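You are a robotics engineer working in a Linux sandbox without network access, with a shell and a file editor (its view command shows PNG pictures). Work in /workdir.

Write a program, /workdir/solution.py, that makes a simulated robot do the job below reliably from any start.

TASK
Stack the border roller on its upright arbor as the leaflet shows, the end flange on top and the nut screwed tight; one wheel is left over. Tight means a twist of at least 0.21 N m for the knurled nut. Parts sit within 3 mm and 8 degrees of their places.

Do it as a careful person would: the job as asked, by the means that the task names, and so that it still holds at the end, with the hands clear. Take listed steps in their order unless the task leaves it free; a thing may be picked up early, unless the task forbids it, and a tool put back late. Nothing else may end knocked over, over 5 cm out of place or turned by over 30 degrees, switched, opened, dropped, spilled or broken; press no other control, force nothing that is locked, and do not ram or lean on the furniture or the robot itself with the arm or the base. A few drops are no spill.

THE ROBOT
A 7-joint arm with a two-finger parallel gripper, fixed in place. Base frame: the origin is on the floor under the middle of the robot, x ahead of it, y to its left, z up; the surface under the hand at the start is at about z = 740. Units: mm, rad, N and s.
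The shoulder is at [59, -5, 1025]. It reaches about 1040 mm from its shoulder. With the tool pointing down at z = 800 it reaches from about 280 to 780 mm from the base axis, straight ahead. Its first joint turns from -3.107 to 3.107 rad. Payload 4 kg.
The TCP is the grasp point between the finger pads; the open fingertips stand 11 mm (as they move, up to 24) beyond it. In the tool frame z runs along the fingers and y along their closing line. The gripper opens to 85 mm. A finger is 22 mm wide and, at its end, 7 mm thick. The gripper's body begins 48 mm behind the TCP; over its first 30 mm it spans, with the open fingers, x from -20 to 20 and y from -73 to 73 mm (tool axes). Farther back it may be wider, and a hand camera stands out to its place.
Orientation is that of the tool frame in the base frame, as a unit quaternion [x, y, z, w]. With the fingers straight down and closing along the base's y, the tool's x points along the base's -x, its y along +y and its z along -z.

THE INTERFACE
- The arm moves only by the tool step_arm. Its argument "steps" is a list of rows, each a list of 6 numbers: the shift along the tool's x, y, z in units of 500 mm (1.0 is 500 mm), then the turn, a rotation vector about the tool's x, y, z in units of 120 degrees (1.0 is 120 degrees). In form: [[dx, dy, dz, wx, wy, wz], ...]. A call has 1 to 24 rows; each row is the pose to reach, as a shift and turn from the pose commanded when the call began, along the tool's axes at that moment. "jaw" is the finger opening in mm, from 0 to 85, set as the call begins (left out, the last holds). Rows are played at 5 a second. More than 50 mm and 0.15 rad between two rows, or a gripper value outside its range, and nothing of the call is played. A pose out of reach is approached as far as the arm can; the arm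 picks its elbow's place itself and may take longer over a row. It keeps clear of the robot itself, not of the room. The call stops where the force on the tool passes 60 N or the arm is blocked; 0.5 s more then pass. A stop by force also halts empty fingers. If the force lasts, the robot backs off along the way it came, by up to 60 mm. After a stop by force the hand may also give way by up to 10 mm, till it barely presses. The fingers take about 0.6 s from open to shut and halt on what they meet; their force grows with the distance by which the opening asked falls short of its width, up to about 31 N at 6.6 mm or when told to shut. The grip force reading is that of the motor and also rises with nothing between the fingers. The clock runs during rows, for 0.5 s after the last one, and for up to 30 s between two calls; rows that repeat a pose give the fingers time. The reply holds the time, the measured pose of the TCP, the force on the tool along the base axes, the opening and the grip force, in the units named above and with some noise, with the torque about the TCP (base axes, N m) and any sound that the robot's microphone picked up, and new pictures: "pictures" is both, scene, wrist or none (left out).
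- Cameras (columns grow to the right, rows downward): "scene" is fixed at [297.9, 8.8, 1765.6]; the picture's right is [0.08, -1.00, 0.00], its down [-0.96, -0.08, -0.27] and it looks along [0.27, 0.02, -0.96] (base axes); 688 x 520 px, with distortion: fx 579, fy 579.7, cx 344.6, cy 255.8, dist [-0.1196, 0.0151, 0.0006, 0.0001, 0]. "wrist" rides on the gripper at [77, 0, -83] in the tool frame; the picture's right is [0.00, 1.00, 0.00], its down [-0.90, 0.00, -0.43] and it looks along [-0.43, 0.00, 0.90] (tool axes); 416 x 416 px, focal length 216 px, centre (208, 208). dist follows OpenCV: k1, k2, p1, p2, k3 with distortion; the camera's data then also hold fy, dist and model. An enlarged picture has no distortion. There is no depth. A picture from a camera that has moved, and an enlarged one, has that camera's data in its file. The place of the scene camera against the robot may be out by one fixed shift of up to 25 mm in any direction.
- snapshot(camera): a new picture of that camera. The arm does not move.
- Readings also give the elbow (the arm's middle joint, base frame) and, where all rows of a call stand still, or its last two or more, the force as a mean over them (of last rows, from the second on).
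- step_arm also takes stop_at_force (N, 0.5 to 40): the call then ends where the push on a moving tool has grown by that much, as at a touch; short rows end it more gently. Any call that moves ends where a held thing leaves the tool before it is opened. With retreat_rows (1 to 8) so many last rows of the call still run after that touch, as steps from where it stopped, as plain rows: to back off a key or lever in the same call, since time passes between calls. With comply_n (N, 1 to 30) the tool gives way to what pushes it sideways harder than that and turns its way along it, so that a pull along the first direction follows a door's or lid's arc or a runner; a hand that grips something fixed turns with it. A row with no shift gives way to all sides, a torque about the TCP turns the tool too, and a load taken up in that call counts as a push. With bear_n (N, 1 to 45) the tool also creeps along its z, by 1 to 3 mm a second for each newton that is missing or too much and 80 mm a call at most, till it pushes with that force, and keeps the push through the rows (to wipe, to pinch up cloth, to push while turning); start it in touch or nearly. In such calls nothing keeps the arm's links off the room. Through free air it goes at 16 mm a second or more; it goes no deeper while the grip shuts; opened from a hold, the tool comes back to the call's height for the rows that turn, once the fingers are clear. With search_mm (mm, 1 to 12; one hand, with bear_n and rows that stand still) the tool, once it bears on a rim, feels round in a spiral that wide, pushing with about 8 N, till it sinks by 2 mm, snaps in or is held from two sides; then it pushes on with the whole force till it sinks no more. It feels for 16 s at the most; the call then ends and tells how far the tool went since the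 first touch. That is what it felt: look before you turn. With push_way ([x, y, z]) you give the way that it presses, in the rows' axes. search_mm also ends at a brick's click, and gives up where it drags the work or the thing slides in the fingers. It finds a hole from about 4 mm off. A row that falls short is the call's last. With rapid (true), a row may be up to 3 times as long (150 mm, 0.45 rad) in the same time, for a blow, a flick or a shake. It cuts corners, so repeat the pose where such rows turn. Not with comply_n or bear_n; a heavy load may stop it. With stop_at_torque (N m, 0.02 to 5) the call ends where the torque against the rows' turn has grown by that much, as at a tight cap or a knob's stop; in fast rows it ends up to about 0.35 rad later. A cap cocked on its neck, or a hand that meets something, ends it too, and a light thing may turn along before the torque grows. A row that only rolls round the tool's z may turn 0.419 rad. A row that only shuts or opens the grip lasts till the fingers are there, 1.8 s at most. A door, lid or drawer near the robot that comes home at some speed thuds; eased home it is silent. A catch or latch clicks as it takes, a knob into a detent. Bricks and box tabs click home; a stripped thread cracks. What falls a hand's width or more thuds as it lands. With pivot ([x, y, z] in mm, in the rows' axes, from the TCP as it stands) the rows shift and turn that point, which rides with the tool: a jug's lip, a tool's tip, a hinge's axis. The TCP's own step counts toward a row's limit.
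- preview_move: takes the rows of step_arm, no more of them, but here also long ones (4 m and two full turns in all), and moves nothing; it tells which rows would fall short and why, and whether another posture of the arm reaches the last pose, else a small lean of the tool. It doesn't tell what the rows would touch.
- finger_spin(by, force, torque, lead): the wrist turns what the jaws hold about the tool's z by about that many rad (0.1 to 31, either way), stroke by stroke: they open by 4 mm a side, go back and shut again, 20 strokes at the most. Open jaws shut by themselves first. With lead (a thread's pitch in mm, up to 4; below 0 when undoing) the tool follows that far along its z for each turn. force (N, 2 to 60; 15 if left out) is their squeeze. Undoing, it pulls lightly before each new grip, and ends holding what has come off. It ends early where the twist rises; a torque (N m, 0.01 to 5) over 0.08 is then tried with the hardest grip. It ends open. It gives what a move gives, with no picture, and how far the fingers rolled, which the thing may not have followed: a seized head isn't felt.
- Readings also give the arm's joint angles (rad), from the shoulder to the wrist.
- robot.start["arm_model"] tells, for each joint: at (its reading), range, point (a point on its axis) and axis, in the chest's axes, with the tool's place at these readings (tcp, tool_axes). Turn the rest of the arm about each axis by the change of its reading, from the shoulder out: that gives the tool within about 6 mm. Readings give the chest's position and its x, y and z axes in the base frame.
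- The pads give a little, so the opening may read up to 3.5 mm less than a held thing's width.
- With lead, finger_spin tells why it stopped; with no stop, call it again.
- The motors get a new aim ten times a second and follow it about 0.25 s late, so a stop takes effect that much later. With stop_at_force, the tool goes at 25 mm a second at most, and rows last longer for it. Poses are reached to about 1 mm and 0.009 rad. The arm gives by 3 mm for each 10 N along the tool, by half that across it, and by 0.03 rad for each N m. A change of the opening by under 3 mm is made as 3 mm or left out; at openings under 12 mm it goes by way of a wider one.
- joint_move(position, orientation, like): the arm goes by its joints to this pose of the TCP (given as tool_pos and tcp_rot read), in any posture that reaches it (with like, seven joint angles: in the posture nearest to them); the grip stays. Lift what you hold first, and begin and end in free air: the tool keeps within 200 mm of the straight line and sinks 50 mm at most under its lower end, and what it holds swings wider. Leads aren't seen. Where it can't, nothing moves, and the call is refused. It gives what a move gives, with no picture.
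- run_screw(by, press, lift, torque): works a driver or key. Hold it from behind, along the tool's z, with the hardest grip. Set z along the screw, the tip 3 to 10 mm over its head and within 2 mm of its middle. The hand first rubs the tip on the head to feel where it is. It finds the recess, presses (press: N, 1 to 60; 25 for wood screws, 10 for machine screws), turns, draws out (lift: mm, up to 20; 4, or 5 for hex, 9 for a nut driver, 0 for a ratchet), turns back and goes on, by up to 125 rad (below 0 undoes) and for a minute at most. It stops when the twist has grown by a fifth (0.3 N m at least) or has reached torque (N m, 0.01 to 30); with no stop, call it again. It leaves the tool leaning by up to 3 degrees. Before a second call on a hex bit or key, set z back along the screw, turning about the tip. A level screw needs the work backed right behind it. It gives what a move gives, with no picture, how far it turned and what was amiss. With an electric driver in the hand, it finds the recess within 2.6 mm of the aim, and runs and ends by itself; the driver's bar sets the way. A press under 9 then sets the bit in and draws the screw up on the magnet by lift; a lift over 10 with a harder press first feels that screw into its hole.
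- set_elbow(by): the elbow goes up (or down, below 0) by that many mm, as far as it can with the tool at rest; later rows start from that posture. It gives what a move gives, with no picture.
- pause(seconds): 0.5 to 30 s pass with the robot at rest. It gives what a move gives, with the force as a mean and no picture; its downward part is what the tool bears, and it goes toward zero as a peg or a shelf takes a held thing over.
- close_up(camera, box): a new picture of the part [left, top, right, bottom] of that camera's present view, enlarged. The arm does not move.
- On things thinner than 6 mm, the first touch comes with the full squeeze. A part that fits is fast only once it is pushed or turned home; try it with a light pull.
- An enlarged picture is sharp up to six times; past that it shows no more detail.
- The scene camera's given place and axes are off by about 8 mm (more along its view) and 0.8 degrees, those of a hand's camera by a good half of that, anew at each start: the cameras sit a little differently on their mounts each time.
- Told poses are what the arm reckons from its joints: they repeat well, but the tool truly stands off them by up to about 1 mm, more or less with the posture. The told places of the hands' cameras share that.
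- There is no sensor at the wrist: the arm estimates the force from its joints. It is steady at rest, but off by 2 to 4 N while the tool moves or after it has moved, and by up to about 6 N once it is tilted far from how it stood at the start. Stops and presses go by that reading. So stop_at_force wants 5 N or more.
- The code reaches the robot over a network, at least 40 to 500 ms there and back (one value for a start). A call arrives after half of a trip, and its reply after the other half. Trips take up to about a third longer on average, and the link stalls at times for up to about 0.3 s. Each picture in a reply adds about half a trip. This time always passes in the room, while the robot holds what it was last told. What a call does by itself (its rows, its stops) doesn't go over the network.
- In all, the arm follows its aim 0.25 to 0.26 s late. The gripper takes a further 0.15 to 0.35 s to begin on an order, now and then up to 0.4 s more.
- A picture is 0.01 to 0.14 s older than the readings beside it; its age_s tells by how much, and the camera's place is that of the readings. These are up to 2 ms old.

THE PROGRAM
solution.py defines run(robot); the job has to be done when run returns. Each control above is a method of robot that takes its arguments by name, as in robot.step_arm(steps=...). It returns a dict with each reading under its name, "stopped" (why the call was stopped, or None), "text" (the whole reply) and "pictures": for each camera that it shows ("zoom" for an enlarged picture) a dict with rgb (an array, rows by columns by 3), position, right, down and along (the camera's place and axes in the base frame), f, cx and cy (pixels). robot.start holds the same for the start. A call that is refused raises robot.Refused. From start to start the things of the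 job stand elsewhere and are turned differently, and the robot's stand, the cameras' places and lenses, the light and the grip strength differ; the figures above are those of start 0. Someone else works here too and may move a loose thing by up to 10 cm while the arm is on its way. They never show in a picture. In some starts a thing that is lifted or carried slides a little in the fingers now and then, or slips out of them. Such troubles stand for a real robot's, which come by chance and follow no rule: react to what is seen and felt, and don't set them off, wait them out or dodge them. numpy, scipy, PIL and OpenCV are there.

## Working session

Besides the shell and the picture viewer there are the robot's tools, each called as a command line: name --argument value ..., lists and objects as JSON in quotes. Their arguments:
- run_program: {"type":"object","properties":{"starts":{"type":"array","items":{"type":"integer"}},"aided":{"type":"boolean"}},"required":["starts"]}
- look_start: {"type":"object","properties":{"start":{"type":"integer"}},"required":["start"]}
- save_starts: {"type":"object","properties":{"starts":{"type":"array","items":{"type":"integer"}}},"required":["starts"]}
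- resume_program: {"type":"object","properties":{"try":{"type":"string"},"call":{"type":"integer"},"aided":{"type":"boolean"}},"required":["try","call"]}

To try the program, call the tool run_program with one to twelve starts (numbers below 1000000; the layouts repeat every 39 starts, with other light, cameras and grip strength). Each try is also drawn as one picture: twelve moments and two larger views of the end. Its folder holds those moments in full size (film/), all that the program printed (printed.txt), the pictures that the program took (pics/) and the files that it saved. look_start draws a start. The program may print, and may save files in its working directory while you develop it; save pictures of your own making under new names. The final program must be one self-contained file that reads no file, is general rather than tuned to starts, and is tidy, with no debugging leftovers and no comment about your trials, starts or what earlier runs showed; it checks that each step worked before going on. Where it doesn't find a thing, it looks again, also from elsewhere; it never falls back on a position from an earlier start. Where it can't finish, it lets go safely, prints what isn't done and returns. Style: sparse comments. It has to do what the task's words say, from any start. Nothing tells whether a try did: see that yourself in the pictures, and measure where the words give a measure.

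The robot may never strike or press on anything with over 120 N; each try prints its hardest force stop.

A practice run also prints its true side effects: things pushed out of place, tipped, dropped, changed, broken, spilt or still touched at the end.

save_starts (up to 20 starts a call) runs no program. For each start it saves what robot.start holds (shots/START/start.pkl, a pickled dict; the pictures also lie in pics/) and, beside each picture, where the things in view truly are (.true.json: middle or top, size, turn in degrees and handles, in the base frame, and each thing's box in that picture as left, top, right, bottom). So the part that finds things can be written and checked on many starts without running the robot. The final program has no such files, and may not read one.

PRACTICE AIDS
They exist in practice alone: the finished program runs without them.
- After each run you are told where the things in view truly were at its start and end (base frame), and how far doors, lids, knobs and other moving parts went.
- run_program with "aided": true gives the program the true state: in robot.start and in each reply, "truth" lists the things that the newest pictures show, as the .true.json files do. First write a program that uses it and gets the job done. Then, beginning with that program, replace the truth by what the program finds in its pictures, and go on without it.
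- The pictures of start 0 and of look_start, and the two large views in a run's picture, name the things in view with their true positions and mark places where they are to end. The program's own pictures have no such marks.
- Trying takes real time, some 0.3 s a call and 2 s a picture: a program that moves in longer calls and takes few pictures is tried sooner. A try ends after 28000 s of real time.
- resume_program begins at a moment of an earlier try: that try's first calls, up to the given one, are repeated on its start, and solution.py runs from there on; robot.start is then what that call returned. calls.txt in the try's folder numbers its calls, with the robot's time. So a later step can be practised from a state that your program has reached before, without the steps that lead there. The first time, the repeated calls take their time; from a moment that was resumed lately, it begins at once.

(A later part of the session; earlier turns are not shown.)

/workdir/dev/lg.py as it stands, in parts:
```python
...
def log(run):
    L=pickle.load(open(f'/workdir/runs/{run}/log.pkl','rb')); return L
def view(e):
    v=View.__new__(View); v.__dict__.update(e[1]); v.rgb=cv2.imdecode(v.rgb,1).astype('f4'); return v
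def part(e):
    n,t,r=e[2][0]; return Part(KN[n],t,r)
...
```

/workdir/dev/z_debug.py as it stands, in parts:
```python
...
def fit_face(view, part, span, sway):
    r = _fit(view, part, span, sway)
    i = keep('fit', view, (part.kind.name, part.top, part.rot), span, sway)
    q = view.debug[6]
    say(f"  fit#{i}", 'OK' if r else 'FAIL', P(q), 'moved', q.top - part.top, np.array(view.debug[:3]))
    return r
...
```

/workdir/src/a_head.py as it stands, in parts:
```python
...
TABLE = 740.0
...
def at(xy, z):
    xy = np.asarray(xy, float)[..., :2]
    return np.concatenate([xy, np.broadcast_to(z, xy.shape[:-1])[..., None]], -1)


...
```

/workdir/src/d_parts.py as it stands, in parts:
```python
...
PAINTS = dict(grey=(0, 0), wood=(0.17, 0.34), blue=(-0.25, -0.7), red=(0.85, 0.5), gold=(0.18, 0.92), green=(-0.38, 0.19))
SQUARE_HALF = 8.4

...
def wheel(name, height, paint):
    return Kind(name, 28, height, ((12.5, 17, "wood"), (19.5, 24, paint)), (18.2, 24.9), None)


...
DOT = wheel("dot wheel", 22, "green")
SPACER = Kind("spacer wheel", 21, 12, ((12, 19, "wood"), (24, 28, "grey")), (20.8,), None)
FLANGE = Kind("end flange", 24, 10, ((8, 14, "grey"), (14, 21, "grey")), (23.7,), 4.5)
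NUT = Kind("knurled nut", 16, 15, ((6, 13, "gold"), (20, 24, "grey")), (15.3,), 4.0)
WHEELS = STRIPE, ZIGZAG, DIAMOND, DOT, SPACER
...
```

View /workdir/runs/013_start0/film.png

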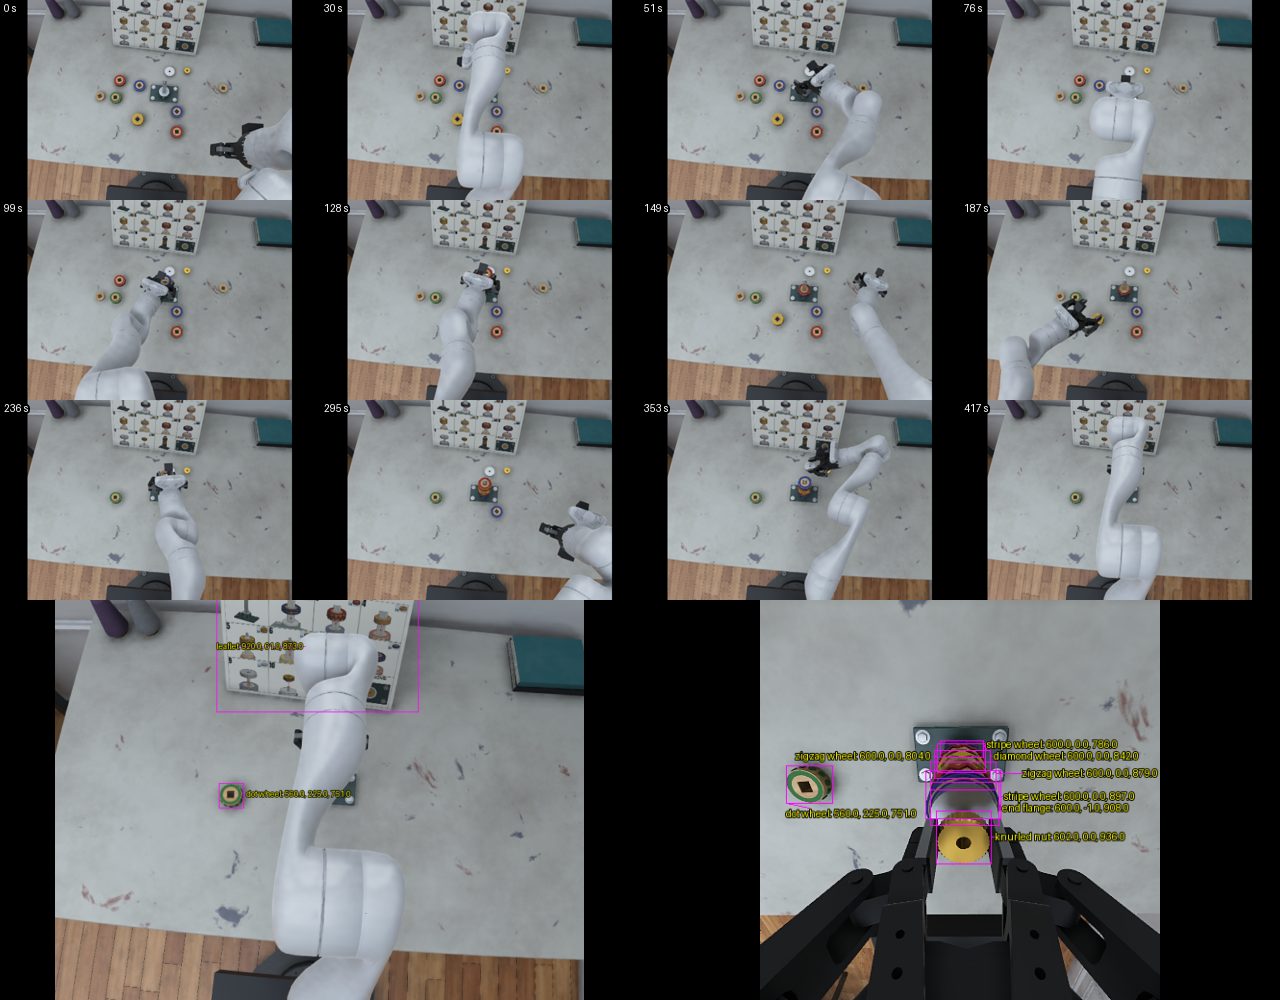

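```bash
cd /workdir && wc -l src/* && grep -c FAIL runs/013_start0/trace.txt; sed -n '/> stack end/,$p' runs/013_start0/trace.txt | cut -c1-150; tail -3 runs/013_start0/calls.txt; cd dev; python - <<'E'
from lg import *
L=log('013_start0'); import collections
R=collections.defaultdict(list)
for i,e in enumerate(L):
    if e[0]!='fit' or e[2][1][2]!=0: continue
    v=view(e); p=part(e); p=p._replace(top=at(p.top,TABLE+p.kind.height)); fit_face(v,p,(6,6,0),0.003); q=v.debug[6]; m=v.debug[4]; n=len(p.kind.circles)
    k=(v.origin[2]-TABLE-p.kind.height)/(v.origin[2]-q.top[2])
    print(i,p.kind.name,(q.top[2]-TABLE-p.kind.height).round(2),np.array([(r+np.median(m[48*j:48*j+48]))*k for j,r in enumerate(p.kind.circles)]+[((p.kind.bore or SQUARE_HALF)-np.median(m[48*n:]))*k]),np.array(v.debug[:3]))
E
```

```text
   56 src/a_head.py
   98 src/b_view.py
   82 src/c_arbor.py
  178 src/d_parts.py
   59 src/d_sheet.py
  167 src/e_arm.py
   82 src/f_bench.py
  315 src/g_job.py
 1037 total
0
> stack end flange
> fetch end flange 0.8726646259971648
> grasp grip cost 1.70 az 88 tilt 50 end fl [712.8  -19.38 750.  ] yaw 0.0 tilt 0.0
  t=340.4 [591.5   0.5 994.5] w=64.4 F=[-0.1 -1.9 -2.5] q=[ 0.92  0.33  1.    2.25 -2.61  0.2   2.35] 
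> travel_by False   24.15232640579017
< travel_by False
> travel_by True   24.15232640579017
  t=344.8 [712.8 -27.8 973.5] w=64.4 F=[-2.2 -0.1  1.5] q=[-0.34  1.16  0.25  0.49 -1.04  1.85  1.9 ] 
  t=345.9 [712.4 -27.3 894.5] w=64.4 F=[-2.6 -1.4  0.5] q=[-0.32  1.22  0.28  0.62 -1.04  1.75  2.06] 
> glance 
  find#95 [('end', 1.0, 714, -20), ('dot', 0.69, 560, 224)]
  t=347.7 [713.8 -28.3 804.4] w=64.4 F=[-0.9 -0.3  2.4] q=[-0.33  1.34  0.25  0.64 -1.03  1.65  2.15] 
  fit#96 OK end fl [712.76 -21.22 752.57] yaw -0.0 tilt 1.5 moved [-1.02 -1.28  2.57] [0.75 1.   1.  ]
  t=350.1 [712.4 -29.2 766.7] w=64.4 F=[2.  0.7 1.6] q=[-0.33  1.4   0.24  0.62 -1.02  1.61  2.18] 
  fit#97 OK end fl [712.57 -20.96 752.52] yaw -0.0 tilt 0.7 moved [-0.19  0.26 -0.05] [0.71 1.   1.  ]
  t=352.1 [712.4 -29.3 766.8] w=45.5 F=[2.  0.6 1.7] q=[-0.33  1.4   0.24  0.62 -1.02  1.61  2.19] 
  t=353.1 [712.4 -28.8 827.3] w=45.5 F=[-2.  -0.2 -0.6] q=[-0.32  1.3   0.27  0.65 -1.04  1.67  2.14] 
> thread end flange
  fit#98 OK end fl [713.1  -19.82 812.11] yaw 0.1 tilt 1.0 moved [ 0.54  0.69 -0.88] [1.   0.75 1.  ]
> travel_by True   40
  t=355.1 [712.1 -28.7 987.1] w=45.5 F=[-0.9 -0.5 -1.6] q=[-0.35  1.15  0.22  0.47 -1.02  1.87  1.87] 
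  t=358.6 [ 591.3   -1.4 1001. ] w=45.5 F=[ 2.4 -1.5 -2.8] q=[ 0.54  0.23  0.64  2.21 -2.22  0.18  2.19] 
> line_up 194.3 0.5
  fit#99 OK end fl [600.31  -2.49 985.99] yaw -88.7 tilt 0.8 moved [ 0.32 -0.46  0.36] [0.71 0.73 1.  ]
  t=361.0 [590.6  -0.9 959.9] w=45.5 F=[ 2.6 -2.9  0.3] q=[ 0.6   0.36  0.77  2.27 -2.35  0.37  2.29] 
  fit#100 OK end fl [599.4   -1.8  944.89] yaw -88.6 tilt 0.3 moved [-0.09  0.05  0.07] [0.79 0.75 1.  ]
  t=362.0 [590.7  -0.5 956.8] w=45.5 F=[ 2.4 -2.5  0.9] q=[ 0.6   0.37  0.77  2.27 -2.36  0.38  2.29] 
  t=364.4 [590.3  -0.3 944.6] w=45.5 F=[ 0.8 -2.6 -2.2] q=[ 0.59  0.41  0.76  2.29 -2.42  0.43  2.34] 
  t=365.6 [590.   -0.8 932. ] w=45.5 F=[ 1.  -1.5 -1.5] q=[ 0.59  0.45  0.78  2.31 -2.45  0.48  2.35] 
  t=366.7 [590.5  -1.  930.2] w=45.2 F=[ 1.3 -1.9  3.7] q=[ 0.59  0.46  0.78  2.31 -2.45  0.49  2.35] 
  fit#101 OK end fl [599.09  -2.09 916.23] yaw -88.6 tilt 1.7 moved [-0.17 -0.16  1.07] [0.71 0.79 1.  ]
> let_go
  t=368.5 [590.4  -1.  930.2] w=64.1 F=[ 1.8 -1.8  0.1] q=[ 0.59  0.45  0.78  2.3  -2.44  0.48  2.35] 
> seated end flange
  fit#102 OK end fl [598.9   -2.07 916.34] yaw -0.2 tilt 2.0 moved [-0.08 -0.42  2.76] [0.67 1.   1.  ]
  t=369.7 [590.   -0.3 994.7] w=64.1 F=[ 2.2 -2.1 -1.9] q=[ 0.53  0.24  0.63  2.21 -2.19  0.19  2.15] 
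> screw_nut
> fetch knurled nut 0.0
> grasp grip cost 0.00 az -8 tilt 25 knurle [ 720.8  -105.38  755.  ] yaw 0.0 tilt 0.0
  t=371.8 [590.3  -0.4 994.7] w=48.1 F=[ 0.9 -3.4 -2.2] q=[ 0.53  0.24  0.63  2.21 -2.19  0.19  2.15] 
> travel_by False   30
  t=378.9 [ 716.1 -104.9  899.4] w=48.1 F=[ 3.1 -0.6 -1.5] q=[-0.17  0.69 -0.    1.45 -0.02  0.56  0.04] 
> glance 
  find#103 [('knu', 0.94, 722, -104)]
  t=380.5 [ 716.6 -103.6  809.5] w=48.1 F=[ 2.2 -1.2 -1.2] q=[-0.17  0.83 -0.    1.52 -0.02  0.36  0.04] 
  fit#104 OK knurle [ 722.39 -104.72  756.66] yaw 0.0 tilt 0.8 moved [ 0.64 -0.48  1.66] [0.46 0.94 1.  ]
  t=382.9 [ 717.1 -103.6  770.7] w=48.1 F=[ 1.  -2.6 -2.6] q=[-0.17  0.89 -0.01  1.53 -0.02  0.28  0.04] 
  fit#105 OK knurle [ 722.56 -104.7   756.81] yaw 0.0 tilt 0.7 moved [0.17 0.02 0.15] [0.38 0.81 1.  ]
  t=384.8 [ 717.1 -103.5  771.1] w=31.9 F=[ 0.5 -2.7 -2.4] q=[-0.17  0.89 -0.01  1.53 -0.02  0.28  0.04] 
  t=385.8 [ 716.9 -104.3  831.4] w=31.9 F=[ 1.6 -1.2 -2.3] q=[-0.17  0.79 -0.    1.5  -0.02  0.41  0.04] 
> set_down 0.4363323129985824 0.0
  fit#106 OK knurle [ 723.02 -106.11  815.98] yaw 0.8 tilt 11.9 moved [ 0.69 -0.62 -1.12] [0.38 0.83 1.  ]
> travel_by True   40
  t=387.4 [ 717.5 -104.1  911.2] w=31.9 F=[ 2.6 -2.8 -2.1] q=[-0.16  0.68  0.    1.43 -0.02  0.6   0.04] 
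  t=389.0 [ 576.5 -201.2  911.2] w=31.9 F=[ 2.  -1.8 -1.8] q=[-0.39  0.46  0.    1.84 -0.07  0.41  0.11] 
  t=390.0 [ 577.4 -201.9  850. ] w=31.9 F=[ 1.7 -3.  -2.1] q=[-0.4   0.58 -0.01  1.9  -0.07  0.23  0.12] 
  fit#107 OK knurle [ 582.49 -204.67  834.35] yaw -10.3 tilt 13.0 moved [-0.58  0.19 -0.24] [0.38 0.85 1.  ]
  t=391.3 [ 574.7 -198.3  781.3] w=31.9 F=[ 1.5 -1.5 -2.5] q=[-0.16  0.75  0.18  2.12 -0.11 -0.35  0.08] 
  t=393.3 [ 575.6 -197.8  771.1] w=31.9 F=[ 0.6 -3.6  4.1] q=[-0.17  0.78  0.17  2.12 -0.11 -0.37  0.07] 
> let_go
  t=394.9 [ 575.4 -197.7  771. ] w=48.1 F=[ 2.1 -3.6 -1.5] q=[-0.17  0.78  0.17  2.12 -0.11 -0.37  0.07] 
  t=396.1 [ 575.2 -197.3  848.3] w=48.1 F=[ 1.1 -2.8 -1.2] q=[-0.12  0.58  0.24  2.1  -0.12 -0.14  0.1 ] 
> grasp grip cost 0.00 az -19 tilt 0 knurle [ 582.69 -203.37  755.  ] yaw -10.6 tilt 0.0
  t=397.0 [ 574.3 -197.6  848.3] w=48.1 F=[ 1.4 -3.1 -1.1] q=[-0.12  0.58  0.24  2.1  -0.12 -0.15  0.1 ] 
> travel_by False   30
  t=401.4 [ 583.1 -203.9  897.5] w=48.1 F=[ 1.   0.  -1.4] q=[-0.36  0.72  0.02  1.3  -0.02  1.12  0.05] 
> glance 
  find#108 [('knu', 0.99, 584, -207)]
  t=403.0 [ 583.9 -207.2  807.2] w=48.1 F=[ 0.9  0.1 -0.3] q=[-0.37  0.84  0.02  1.39 -0.02  0.92  0.07] 
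  fit#109 OK knurle [ 583.34 -206.07  754.06] yaw 0.0 tilt 1.8 moved [-0.77  0.82 -0.94] [0.75 0.88 1.  ]
  t=405.6 [ 583.6 -206.5  766.2] w=48.1 F=[-0.4  0.1 -0.8] q=[-0.37  0.9   0.02  1.41 -0.03  0.83  0.07] 
  fit#110 OK knurle [ 582.83 -206.02  754.18] yaw 0.0 tilt 1.7 moved [-0.51  0.05  0.11] [0.75 1.   1.  ]
  t=407.4 [ 583.7 -206.5  766.2] w=31.9 F=[ 0.8 -0.5 -1.2] q=[-0.36  0.9   0.02  1.4  -0.02  0.84  0.06] 
  t=408.4 [ 584.  -205.9  827. ] w=31.9 F=[ 0.3 -1.1 -4.6] q=[-0.38  0.81  0.    1.37  0.    0.97  0.04] 
  fit#111 OK knurle [ 582.16 -206.38  813.56] yaw 0.0 tilt 1.4 moved [-1.02 -0.95 -1.41] [0.75 1.   1.  ]
> travel_by True   40
  t=410.4 [ 583.4 -206.   986.7] w=31.9 F=[ 1.3 -1.6 -0.4] q=[-0.37  0.65  0.01  1.12 -0.    1.37  0.04] 
  t=412.2 [ 601.3   -0.8 1003.4] w=31.9 F=[ 0.8 -0.3 -2.9] q=[-0.04  0.61 -0.09  1.15  0.06  1.41 -0.04] 
> line_up 194.3 0.4
  fit#112 OK knurle [599.49  -1.7  990.95] yaw 18.9 tilt 0.3 moved [0.05 0.2  0.96] [0.67 0.96 1.  ]
  t=414.6 [601.9  -0.5 961.5] w=31.9 F=[ 0.8 -0.1  0.2] q=[-0.04  0.64 -0.08  1.24  0.06  1.29 -0.04] 
  fit#113 OK knurle [599.8   -1.41 948.99] yaw 18.9 tilt 0.6 moved [-0.26 -0.01 -0.07] [0.62 0.92 1.  ]
  t=417.2 [601.9  -0.4 954.7] w=31.9 F=[ 0.4 -0.2  1.3] q=[-0.04  0.64 -0.08  1.25  0.06  1.27 -0.04] 
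  fit#114 OK knurle [600.01  -1.21 942.22] yaw 18.9 tilt 0.7 moved [0.19 0.08 0.04] [0.62 0.92 1.  ]
287 414.7 s close_up
288 417.2 s step_arm
289 417.3 s close_up
29 stripe wheel -0.14 [18.22 24.86  8.36] [1. 1. 1.]
30 stripe wheel 0.62 [18.34 25.01  8.4 ] [1. 1. 1.]
37 zigzag wheel 0.18 [18.25 24.93  8.34] [1. 1. 1.]
38 zigzag wheel 0.36 [18.29 24.98  8.32] [1. 1. 1.]
45 spacer wheel 1.1 [20.97  8.32] [1.   0.94 1.  ]
46 spacer wheel 0.6 [20.9   8.34] [1.   0.98 1.  ]
55 diamond wheel 0.45 [18.23 25.01  8.38] [1.   0.99 1.  ]
56 diamond wheel 0.46 [18.22 25.05  8.38] [0.97 1.   1.  ]
63 spacer wheel 0.58 [20.88  8.29] [0.78 1.   1.  ]
64 spacer wheel 0.83 [20.95  8.38] [0.89 1.   1.  ]
71 zigzag wheel 0.16 [18.23 24.92  8.39] [1. 1. 1.]
72 zigzag wheel 0.46 [18.29 25.    8.41] [0.97 1.   1.  ]
88 stripe wheel 0.25 [18.27 24.92  8.39] [1. 1. 1.]
89 stripe wheel 0.24 [18.32 24.92  8.38] [0.86 1.   1.  ]
96 end flange 2.79 [24.19  4.26] [1. 1. 1.]
97 end flange 2.08 [24.15  4.3 ] [0.71 1.   1.  ]
104 knurled nut 1.69 [15.58  4.47] [0.46 0.92 1.  ]
105 knurled nut 1.14 [15.52  4.53] [0.38 0.85 1.  ]
109 knurled nut -1.46 [14.98  4.22] [0.92 0.9  1.  ]
110 knurled nut -0.52 [15.14  4.22] [0.75 1.   1.  ]
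```

```bash
cd /workdir && sed -i 's/(18.2, 24.9), None)/(18.25, 24.95), None)/; s/(20.8,), None)/(20.95,), None)/; s/(23.7,), 4.5)/(24.05,), 4.25)/; s/(15.3,), 4.0)/(15.3,), 4.25)/; s/SQUARE_HALF = 8.4/SQUARE_HALF = 8.37/' src/d_parts.py && cd dev && python lg.py 013_start0 97 100 101 102 105 106 110 114
```

```text
(no output)
```

View /workdir/dev/v.jpg

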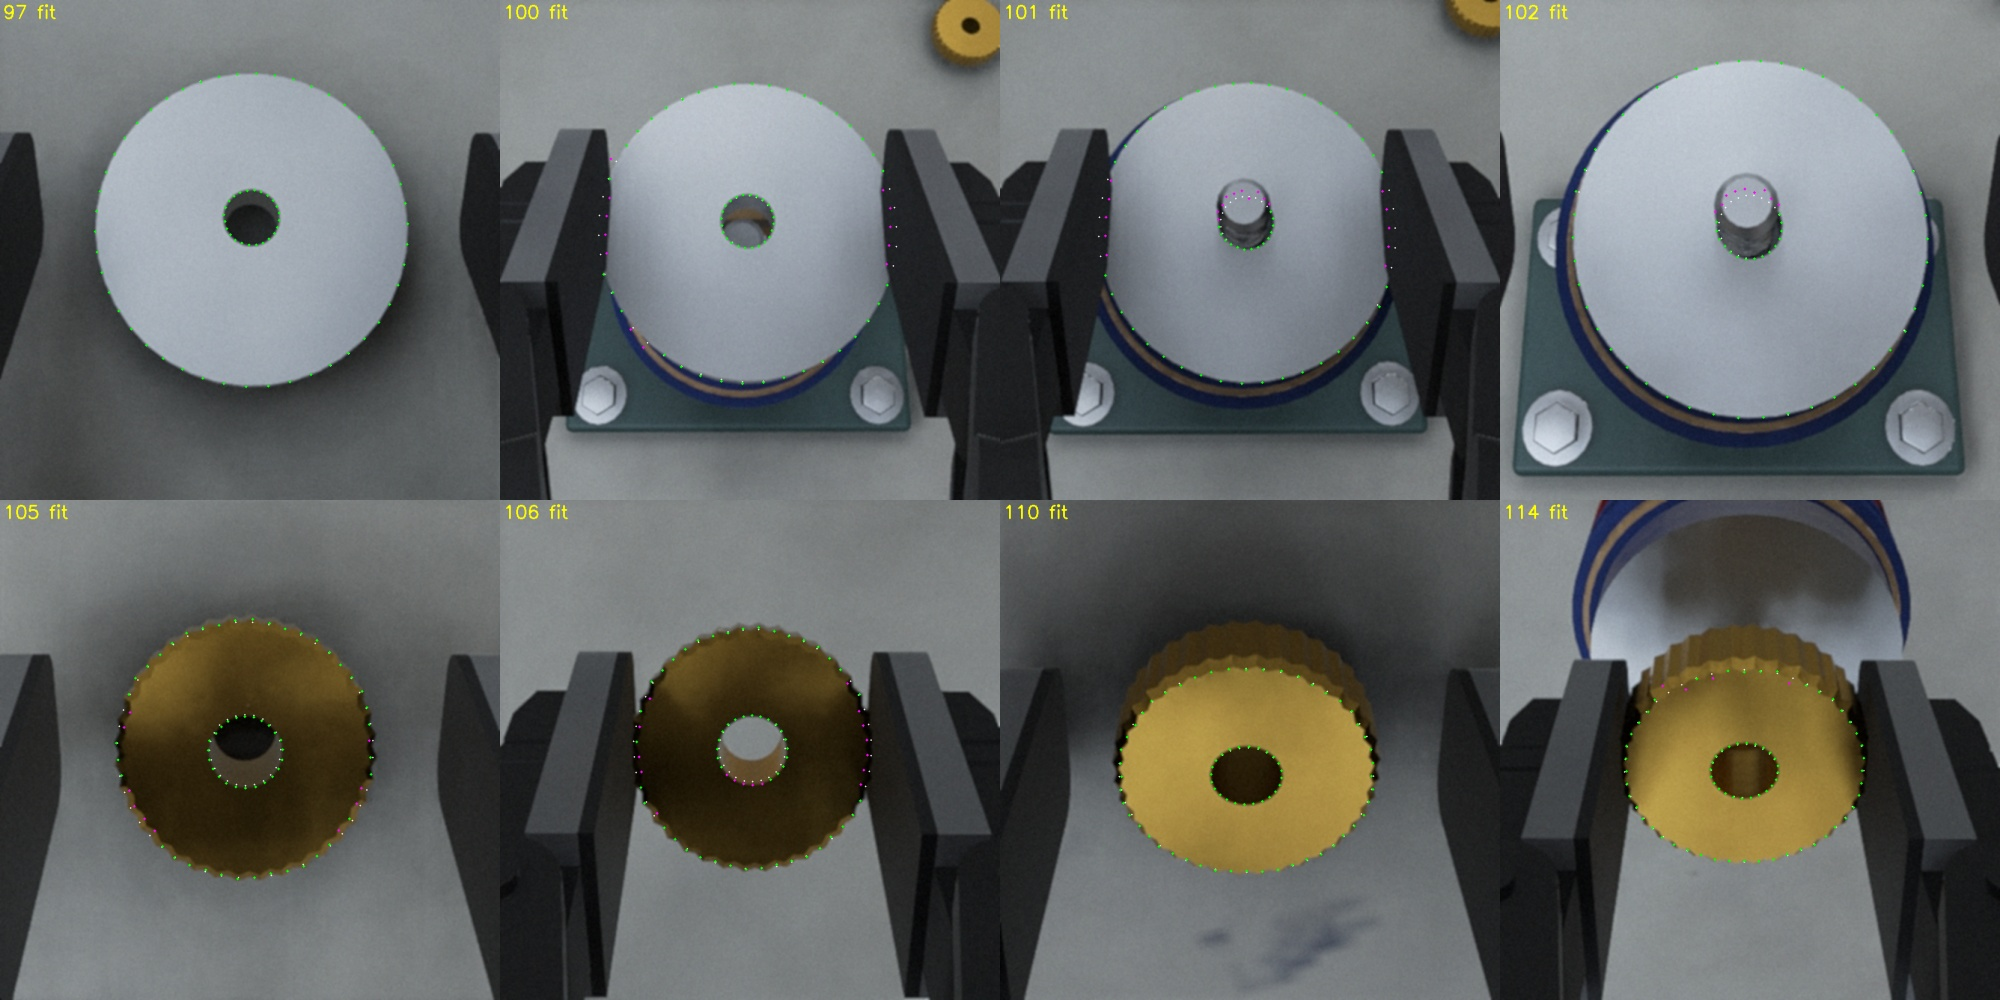

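```bash
cd /workdir && cat > solution.py <<'E'
import numpy as np
def run(robot):
    def show(tag, r):
        nut=[t for t in r.get('truth') or [] if 'nut' in t['name']]
        print(tag, r['time'], r['tool_pos'], 'w', r['width'], r['contact_force'], r['torque'], r['stopped'], [(t['centre'],t['yaw'],t['tilt']) for t in nut], {k:v for k,v in r.items() if k not in ('stopped','text','time','tool_pos','tcp_rot','contact_force','torque','width','finger_force','joint angles','elbow','pictures','truth','_tool','chest position','chest axes',"joints allow a turn about the tool's z of")})
    z=[[0]*6]
    show('0',robot.step_arm(steps=z,pictures='wrist'))
    r=robot.step_arm(steps=z*2,bear_n=8,search_mm=4,pictures='wrist'); show('search',r); print(r['text'][:700])
    for k in range(3):
        r=robot.finger_spin(by=12,force=15,torque=0.35,lead=1.25); show('spin',r); print(r['text'][:600])
        show(' ',robot.step_arm(steps=z,pictures='wrist'))
E
```

```text
(no output)
```

resume_program --try "013_start0" --call 288 --aided true

```text
start 0: the program ran to its end; ended at 595 s after 8 calls; force stops 0; side effects: none; picture: runs/014_start0/film.png
truly, at the start (base frame, mm): stripe wheel middle [517.0, -65.0, 746.0], turned -41.0 degrees; zigzag wheel middle [646.0, 216.0, 751.0], turned 110.0 degrees; spacer wheel middle [648.0, -281.0, 746.0], turned 169.0 degrees; diamond wheel middle [465.0, 110.0, 755.0], turned 49.0 degrees; spacer wheel middle [562.0, 301.0, 746.0], turned 122.0 degrees; zigzag wheel middle [423.0, -70.0, 751.0], turned 6.0 degrees; stripe wheel middle [630.0, 119.0, 746.0], turned 127.0 degrees; end flange middle [713.0, -19.0, 745.0], turned 58.0 degrees; knurled nut middle [723.0, -104.0, 747.0], turned -41.0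 degrees
truly, at the end (base frame, mm): stripe wheel middle [600.0, 0.0, 897.0], turned -91.0 degrees; zigzag wheel middle [600.0, 0.0, 804.0], turned 90.0 degrees; diamond wheel middle [600.0, 0.0, 842.0], turned 91.0 degrees; zigzag wheel middle [600.0, 0.0, 879.0], turned 89.0 degrees; stripe wheel middle [600.0, 0.0, 786.0], turned 180.0 degrees; end flange middle [600.0, -1.0, 908.0], turned -29.0 degrees; knurled nut middle [600.0, 0.0, 921.0], turned 52.0 degrees; dot wheel middle [560.0, 225.0, 751.0], turned -85.0 degrees; leaflet middle [920.0, 61.0, 873.0], turned -94.0 degrees
chest axes: [[1.0, 0.0, 0.0], [0.0, 1.0, 0.0], [0.0, 0.0, 1.0]]
stopped in row 2: it sank and bears again, or is held from two sides; the commanded pose is now the measured one
spin 473.4 [600.1, -1.1, 943.3] w 47.3 [1.4, -1.4, -1.5] [0.01, 0.42, 0.03] None [([600.0, 0.0, 926.0], -12.0, 0)] {'mean force': [1.29, -1.38, -1.66], 'fingers rolled': 12.008, 'strokes': 5}
time: 473.4
tool_pos: [600.1, -1.1, 943.3]
tcp_rot: [-0.278, 0.961, 0.008, -0.006]
contact_force: [1.4, -1.4, -1.5]
mean force: [1.29, -1.38, -1.66]
torque: [0.01, 0.42, 0.03]
width: 47.3
finger_force: 0.1
joint angles: [0.302, 0.679, 0.579, 1.306, -0.379, 1.283, -2.29]
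elbow: [316.9, 72.8, 1350.2]
chest position: [0.1, -0.1, 1024.8]
chest axes: [[1.0, 0.0, 0.0], [0.0, 1.0, 0.0], [0.0, 0.0, 1.0]]
fingers rolled: 12.008
strokes: 5
  474.1 [600.1, -1.1, 943.3] w 47.3 [1.5, -1.3, -1.4] [0.0, 0.43, 0.03] None [([600.0, 0.0, 926.0], -12.0, 0)] {'mean force': [1.44, -1.31, -1.51]}
spin 533.8 [599.6, -0.7, 940.0] w 47.3 [2.1, -0.5, -0.6] [0.05, 0.59, 0.08] None [([600.0, 0.0, 923.0], 20.0, 0)] {'mean force': [2.44, -0.74, -1.08], 'fingers rolled': 12.008, 'strokes': 5}
time: 533.8
tool_pos: [599.6, -0.7, 940.0]
tcp_rot: [-0.534, 0.846, 0.016, -0.005]
contact_force: [2.1, -0.5, -0.6]
mean force: [2.44, -0.74, -1.08]
torque: [0.05, 0.59, 0.08]
width: 47.3
finger_force: 0.2
joint angles: [0.232, 0.668, 0.456, 1.299, -0.309, 1.269, -1.778]
elbow: [317.2, 55.1, 1353.1]
chest position: [0.1, -0.1, 1024.8]
chest axes: [[1.0, 0.0, 0.0], [0.0, 1.0, 0.0], [0.0, 0.0, 1.0]]
fingers rolled: 12.008
strokes: 5
  534.6 [599.6, -0.7, 940.1] w 47.3 [2.1, -0.4, -0.5] [0.04, 0.58, 0.08] None [([600.0, 0.0, 923.0], 20.0, 0)] {'mean force': [2.19, -0.48, -0.57]}
spin 594.1 [600.5, -1.1, 938.0] w 47.3 [0.1, -0.1, -1.3] [-0.17, 0.16, 0.19] None [([600.0, 0.0, 921.0], 52.0, 0)] {'mean force': [-0.64, -0.11, -1.37], 'fingers rolled': 12.008, 'strokes': 5}
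time: 594.1
tool_pos: [600.5, -1.1, 938.0]
tcp_rot: [0.747, -0.664, -0.02, 0.001]
contact_force: [0.1, -0.1, -1.3]
mean force: [-0.64, -0.11, -1.37]
torque: [-0.17, 0.16, 0.19]
width: 47.3
finger_force: 0.0
joint angles: [0.155, 0.663, 0.321, 1.288, -0.23, 1.258, -1.274]
elbow: [318.1, 35.1, 1355.0]
chest position: [0.1, -0.1, 1024.8]
chest axes: [[1.0, 0.0, 0.0], [0.0, 1.0, 0.0], [0.0, 0.0, 1.0]]
fingers rolled: 12.008
strokes: 5
  594.9 [600.5, -1.1, 938.1] w 47.3 [0.1, 0.0, -1.4] [-0.17, 0.15, 0.2] None [([600.0, 0.0, 921.0], 52.0, 0)] {'mean force': [0.18, -0.03, -1.34]}
```

```bash
cd /workdir && head -3 runs/014_start0/printed.txt | cut -c1-400; cat > solution.py <<'E'
import numpy as np
def run(robot):
    def show(tag, r):
        nut=[t for t in r.get('truth') or [] if 'nut' in t['name']]
        print(tag, r['time'], r['tool_pos'], 'w', r['width'], r['contact_force'], r['torque'], r['stopped'], [(t['centre'],t['yaw'],t['foot_top_z']) for t in nut], {k:v for k,v in r.items() if k not in ('stopped','text','time','tool_pos','tcp_rot','contact_force','torque','width','finger_force','joint angles','elbow','pictures','truth','_tool','chest position','chest axes',"joints allow a turn about the tool's z of",'mean force')})
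    z=[[0]*6]
    for k in range(2):
        r=robot.finger_spin(by=6,force=15,torque=0.35,lead=1.25); show('spin',r); print(r['text'].split('chest axes')[1][60:])
        show(' ',robot.step_arm(steps=z,pictures='wrist'))
E
cat runs/014_start0/calls.txt | tail -4
```

```text
0 418.0 [602.0, -0.4, 954.7] w 31.9 [0.3, -0.2, 1.5] [-0.07, 0.08, 0.12] None [([602.0, 0.0, 936.0], -34.0, 1)] {'mean force': [0.36, -0.24, 1.43]}
search 423.8 [600.2, -0.7, 945.4] w 31.6 [0.4, -1.0, 0.5] [0.29, 0.02, 0.09] stopped in row 2: it sank and bears again, or is held from two sides; the commanded pose is now the measured one [([600.0, 0.0, 928.0], -38.0, 0)] {'mean force': [0.08, 0.12, 6.59], 'the tool went since the first touch': [-1.8, -0.3, -9.5], 'stopped in row 2': 'it sank and bears again, or is held from two sides; the comma
time: 423.8
293 533.8 s finger_spin
294 534.6 s step_arm
295 594.1 s finger_spin
296 594.9 s step_arm
```

resume_program --try "014_start0" --call 296 --aided true

```text
start 0: the program ran to its end; ended at 635 s after 4 calls; force stops 0; side effects: none; picture: runs/015_start0/film.png
truly, at the start (base frame, mm): stripe wheel middle [517.0, -65.0, 746.0], turned -41.0 degrees; zigzag wheel middle [646.0, 216.0, 751.0], turned 110.0 degrees; spacer wheel middle [648.0, -281.0, 746.0], turned 169.0 degrees; diamond wheel middle [465.0, 110.0, 755.0], turned 49.0 degrees; spacer wheel middle [562.0, 301.0, 746.0], turned 122.0 degrees; zigzag wheel middle [423.0, -70.0, 751.0], turned 6.0 degrees; stripe wheel middle [630.0, 119.0, 746.0], turned 127.0 degrees; end flange middle [713.0, -19.0, 745.0], turned 58.0 degrees; knurled nut middle [723.0, -104.0, 747.0], turned -41.0 degrees
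truly, at the end (base frame, mm): stripe wheel middle [600.0, 0.0, 896.0], turned -92.0 degrees; zigzag wheel middle [600.0, 0.0, 804.0], turned 90.0 degrees; diamond wheel middle [600.0, 0.0, 842.0], turned 90.0 degrees; zigzag wheel middle [600.0, 0.0, 879.0], turned 88.0 degrees; stripe wheel middle [600.0, 0.0, 786.0], turned 180.0 degrees; end flange middle [600.0, -1.0, 908.0], turned -31.0 degrees; knurled nut middle [600.0, 0.0, 920.0], turned -100.0 degrees; dot wheel middle [560.0, 225.0, 751.0], turned -85.0 degrees; leaflet middle [920.0, 61.0, 873.0], turned -94.0 degrees
spin 621.5 [600.4, -1.1, 937.6] w 47.3 [1.8, -0.8, -1.5] [-0.15, 0.6, 0.22] the twist at the wrist rose to the torque asked for [([600.0, 0.0, 920.0], -96.0, [913.0, 928.0])] {'fingers rolled': 2.147, 'strokes': 4}
s rolled: 2.147
strokes: 4
stopped: the twist at the wrist rose to the torque asked for
  622.3 [600.4, -1.1, 937.7] w 47.3 [1.6, -0.8, -1.5] [-0.16, 0.58, 0.22] None [([600.0, 0.0, 920.0], -96.0, [913.0, 928.0])] {}
spin 634.2 [600.4, -1.2, 937.6] w 47.3 [1.3, -0.8, -0.6] [0.13, 0.32, 0.13] the twist at the wrist rose to the torque asked for [([600.0, 0.0, 920.0], -100.0, [913.0, 928.0])] {'fingers rolled': 0.035, 'strokes': 2}
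s rolled: 0.035
strokes: 2
stopped: the twist at the wrist rose to the torque asked for
  635.0 [600.4, -1.2, 937.6] w 47.3 [1.1, -0.7, -0.7] [0.1, 0.29, 0.14] None [([600.0, 0.0, 920.0], -100.0, [913.0, 928.0])] {}
```

```bash
cd /workdir && cat > solution.py <<'E'
import numpy as np
def run(robot):
    def show(tag, r):
        nut=[t['yaw'] for t in r.get('truth') or [] if 'nut' in t['name'] or 'flange' in t['name']]
        print(tag, r['joint angles'][6], 'w', r['width'], r['finger_force'], r['torque'][2], r['stopped'], nut, r.get('sound',''))
    z=[[0]*6]
    show('grip',robot.step_arm(steps=z,jaw=0,pictures='wrist'))
    for k in range(14):
        show(k,robot.step_arm(steps=[[0,0,0,0,0,(0.015 if k<8 else 0.06)/2.094]]*3,pictures='wrist'))
    show('open',robot.step_arm(steps=z,jaw=48,pictures='wrist'))
E
```

```text
(no output)
```

resume_program --try "015_start0" --call 298 --aided true

```text
start 0: the program ran to its end; ended at 642 s after 16 calls; force stops 0; side effects: none; picture: runs/016_start0/film.png
truly, at the start (base frame, mm): stripe wheel middle [517.0, -65.0, 746.0], turned -41.0 degrees; zigzag wheel middle [646.0, 216.0, 751.0], turned 110.0 degrees; spacer wheel middle [648.0, -281.0, 746.0], turned 169.0 degrees; diamond wheel middle [465.0, 110.0, 755.0], turned 49.0 degrees; spacer wheel middle [562.0, 301.0, 746.0], turned 122.0 degrees; zigzag wheel middle [423.0, -70.0, 751.0], turned 6.0 degrees; stripe wheel middle [630.0, 119.0, 746.0], turned 127.0 degrees; end flange middle [713.0, -19.0, 745.0], turned 58.0 degrees; knurled nut middle [723.0, -104.0, 747.0], turned -41.0 degrees
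truly, at the end (base frame, mm): stripe wheel middle [600.0, 0.0, 896.0], turned -93.0 degrees; zigzag wheel middle [600.0, 0.0, 804.0], turned 90.0 degrees; diamond wheel middle [600.0, 0.0, 841.0], turned 90.0 degrees; zigzag wheel middle [600.0, 0.0, 879.0], turned 88.0 degrees; stripe wheel middle [600.0, 0.0, 786.0], turned 180.0 degrees; end flange middle [600.0, -1.0, 908.0], turned -33.0 degrees; knurled nut middle [600.0, 0.0, 920.0], turned -104.0 degrees; dot wheel middle [560.0, 225.0, 751.0], turned -85.0 degrees; leaflet middle [920.0, 61.0, 873.0], turned -94.0 degrees
grip -0.763 w 30.7 31.2 0.24 None [-31.0, -96.0] 
0 -0.766 w 30.7 30.6 0.46 None [-31.0, -96.0] 
1 -0.78 w 30.7 30.8 0.34 None [-31.0, -96.0] 
2 -0.792 w 30.7 30.8 0.37 None [-32.0, -97.0] 
3 -0.805 w 30.7 30.4 0.41 None [-32.0, -97.0] 
4 -0.815 w 30.7 30.6 0.42 None [-32.0, -98.0] 
5 -0.831 w 30.7 30.7 0.51 None [-32.0, -98.0] 
6 -0.84 w 31.3 30.6 0.39 None [-32.0, -99.0] 
7 -0.857 w 31.3 30.8 0.41 None [-33.0, -99.0] 
8 -0.908 w 31.3 30.7 0.52 None [-33.0, -102.0] 
9 -0.963 w 31.3 30.9 0.24 None [-33.0, -104.0] 
10 -1.023 w 31.6 30.8 0.32 None [-33.0, -104.0] 
11 -1.068 w 31.6 30.9 0.24 None [-33.0, -104.0] 
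12 -1.129 w 31.9 30.6 0.2 None [-33.0, -104.0] 
13 -1.183 w 31.9 31.3 0.22 None [-33.0, -104.0] 
open -1.185 w 47.6 0.0 0.1 None [-33.0, -104.0]
```

```bash
cd /workdir && cat > solution.py <<'E'
import numpy as np
def run(robot):
    def show(tag, r):
        nut=[t['yaw'] for t in r.get('truth') or [] if 'nut' in t['name'] or 'flange' in t['name']]
        print(tag, r['time'], r['tool_pos'], 'w', r['width'], r['torque'][2], r['stopped'], nut, r.get('fingers rolled'), r.get('strokes'), [k for k in r if 'sound' in k or 'heard' in k])
    z=[[0]*6]
    for t in (0.1,0.2,0.25,0.3,0.4,0.5,0.6,0.8,1.2):
        show(t,robot.finger_spin(by=3,force=15,torque=t,lead=1.25))
        print('     nut',[t['yaw'] for t in robot.snapshot(camera='wrist')['truth'] if 'nut' in t['name'] or 'flange' in t['name']])
E
```

```text
(no output)
```

resume_program --try "014_start0" --call 296 --aided true

```text
start 0: the program ran to its end; ended at 768 s after 18 calls; force stops 0; side effects: none; picture: runs/017_start0/film.png
truly, at the start (base frame, mm): stripe wheel middle [517.0, -65.0, 746.0], turned -41.0 degrees; zigzag wheel middle [646.0, 216.0, 751.0], turned 110.0 degrees; spacer wheel middle [648.0, -281.0, 746.0], turned 169.0 degrees; diamond wheel middle [465.0, 110.0, 755.0], turned 49.0 degrees; spacer wheel middle [562.0, 301.0, 746.0], turned 122.0 degrees; zigzag wheel middle [423.0, -70.0, 751.0], turned 6.0 degrees; stripe wheel middle [630.0, 119.0, 746.0], turned 127.0 degrees; end flange middle [713.0, -19.0, 745.0], turned 58.0 degrees; knurled nut middle [723.0, -104.0, 747.0], turned -41.0 degrees
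truly, at the end (base frame, mm): stripe wheel middle [600.0, 0.0, 896.0], turned -92.0 degrees; zigzag wheel middle [600.0, 0.0, 804.0], turned 89.0 degrees; diamond wheel middle [600.0, 0.0, 842.0], turned 90.0 degrees; zigzag wheel middle [600.0, 0.0, 879.0], turned 88.0 degrees; stripe wheel middle [600.0, 0.0, 786.0], turned 179.0 degrees; end flange middle [600.0, -1.0, 908.0], turned -32.0 degrees; knurled nut middle [600.0, 0.0, 920.0], turned -108.0 degrees; dot wheel middle [560.0, 225.0, 751.0], turned -85.0 degrees; leaflet middle [920.0, 61.0, 873.0], turned -94.0 degrees
0.1 611.4 [600.4, -1.6, 937.6] w 47.3 0.14 the twist at the wrist rose to the torque asked for [-30.0, -3.0] 0.82 2 []
     nut [-30.0, -3.0]
0.2 629.1 [600.1, -1.0, 937.2] w 46.7 0.03 the twist at the wrist rose to the torque asked for [-32.0, -68.0] 0.838 2 []
     nut [-32.0, -68.0]
0.25 641.9 [600.1, -1.1, 937.2] w 46.7 0.32 the twist at the wrist rose to the torque asked for [-31.0, -78.0] 0.035 2 []
     nut [-31.0, -78.0]
0.3 654.7 [600.1, -1.0, 937.3] w 47.3 -0.02 the twist at the wrist rose to the torque asked for [-32.0, -93.0] 0.035 2 []
     nut [-32.0, -93.0]
0.4 666.8 [599.9, -1.1, 937.3] w 47.3 0.04 the twist at the wrist rose to the torque asked for [-32.0, -102.0] 0.035 2 []
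     nut [-32.0, -102.0]
0.5 695.1 [600.0, -0.6, 937.3] w 46.7 0.17 None [-32.0, -105.0] 3.002 4 []
     nut [-32.0, -105.0]
0.6 715.9 [600.5, -1.0, 937.1] w 47.6 0.11 None [-32.0, -106.0] 3.002 2 []
     nut [-32.0, -106.0]
0.8 742.3 [601.1, -0.5, 937.7] w 47.3 0.14 None [-32.0, -107.0] 3.002 3 []
     nut [-32.0, -107.0]
1.2 767.4 [599.2, -0.8, 937.6] w 46.7 0.16 None [-32.0, -108.0] 3.002 3 []
     nut [-32.0, -108.0]
```

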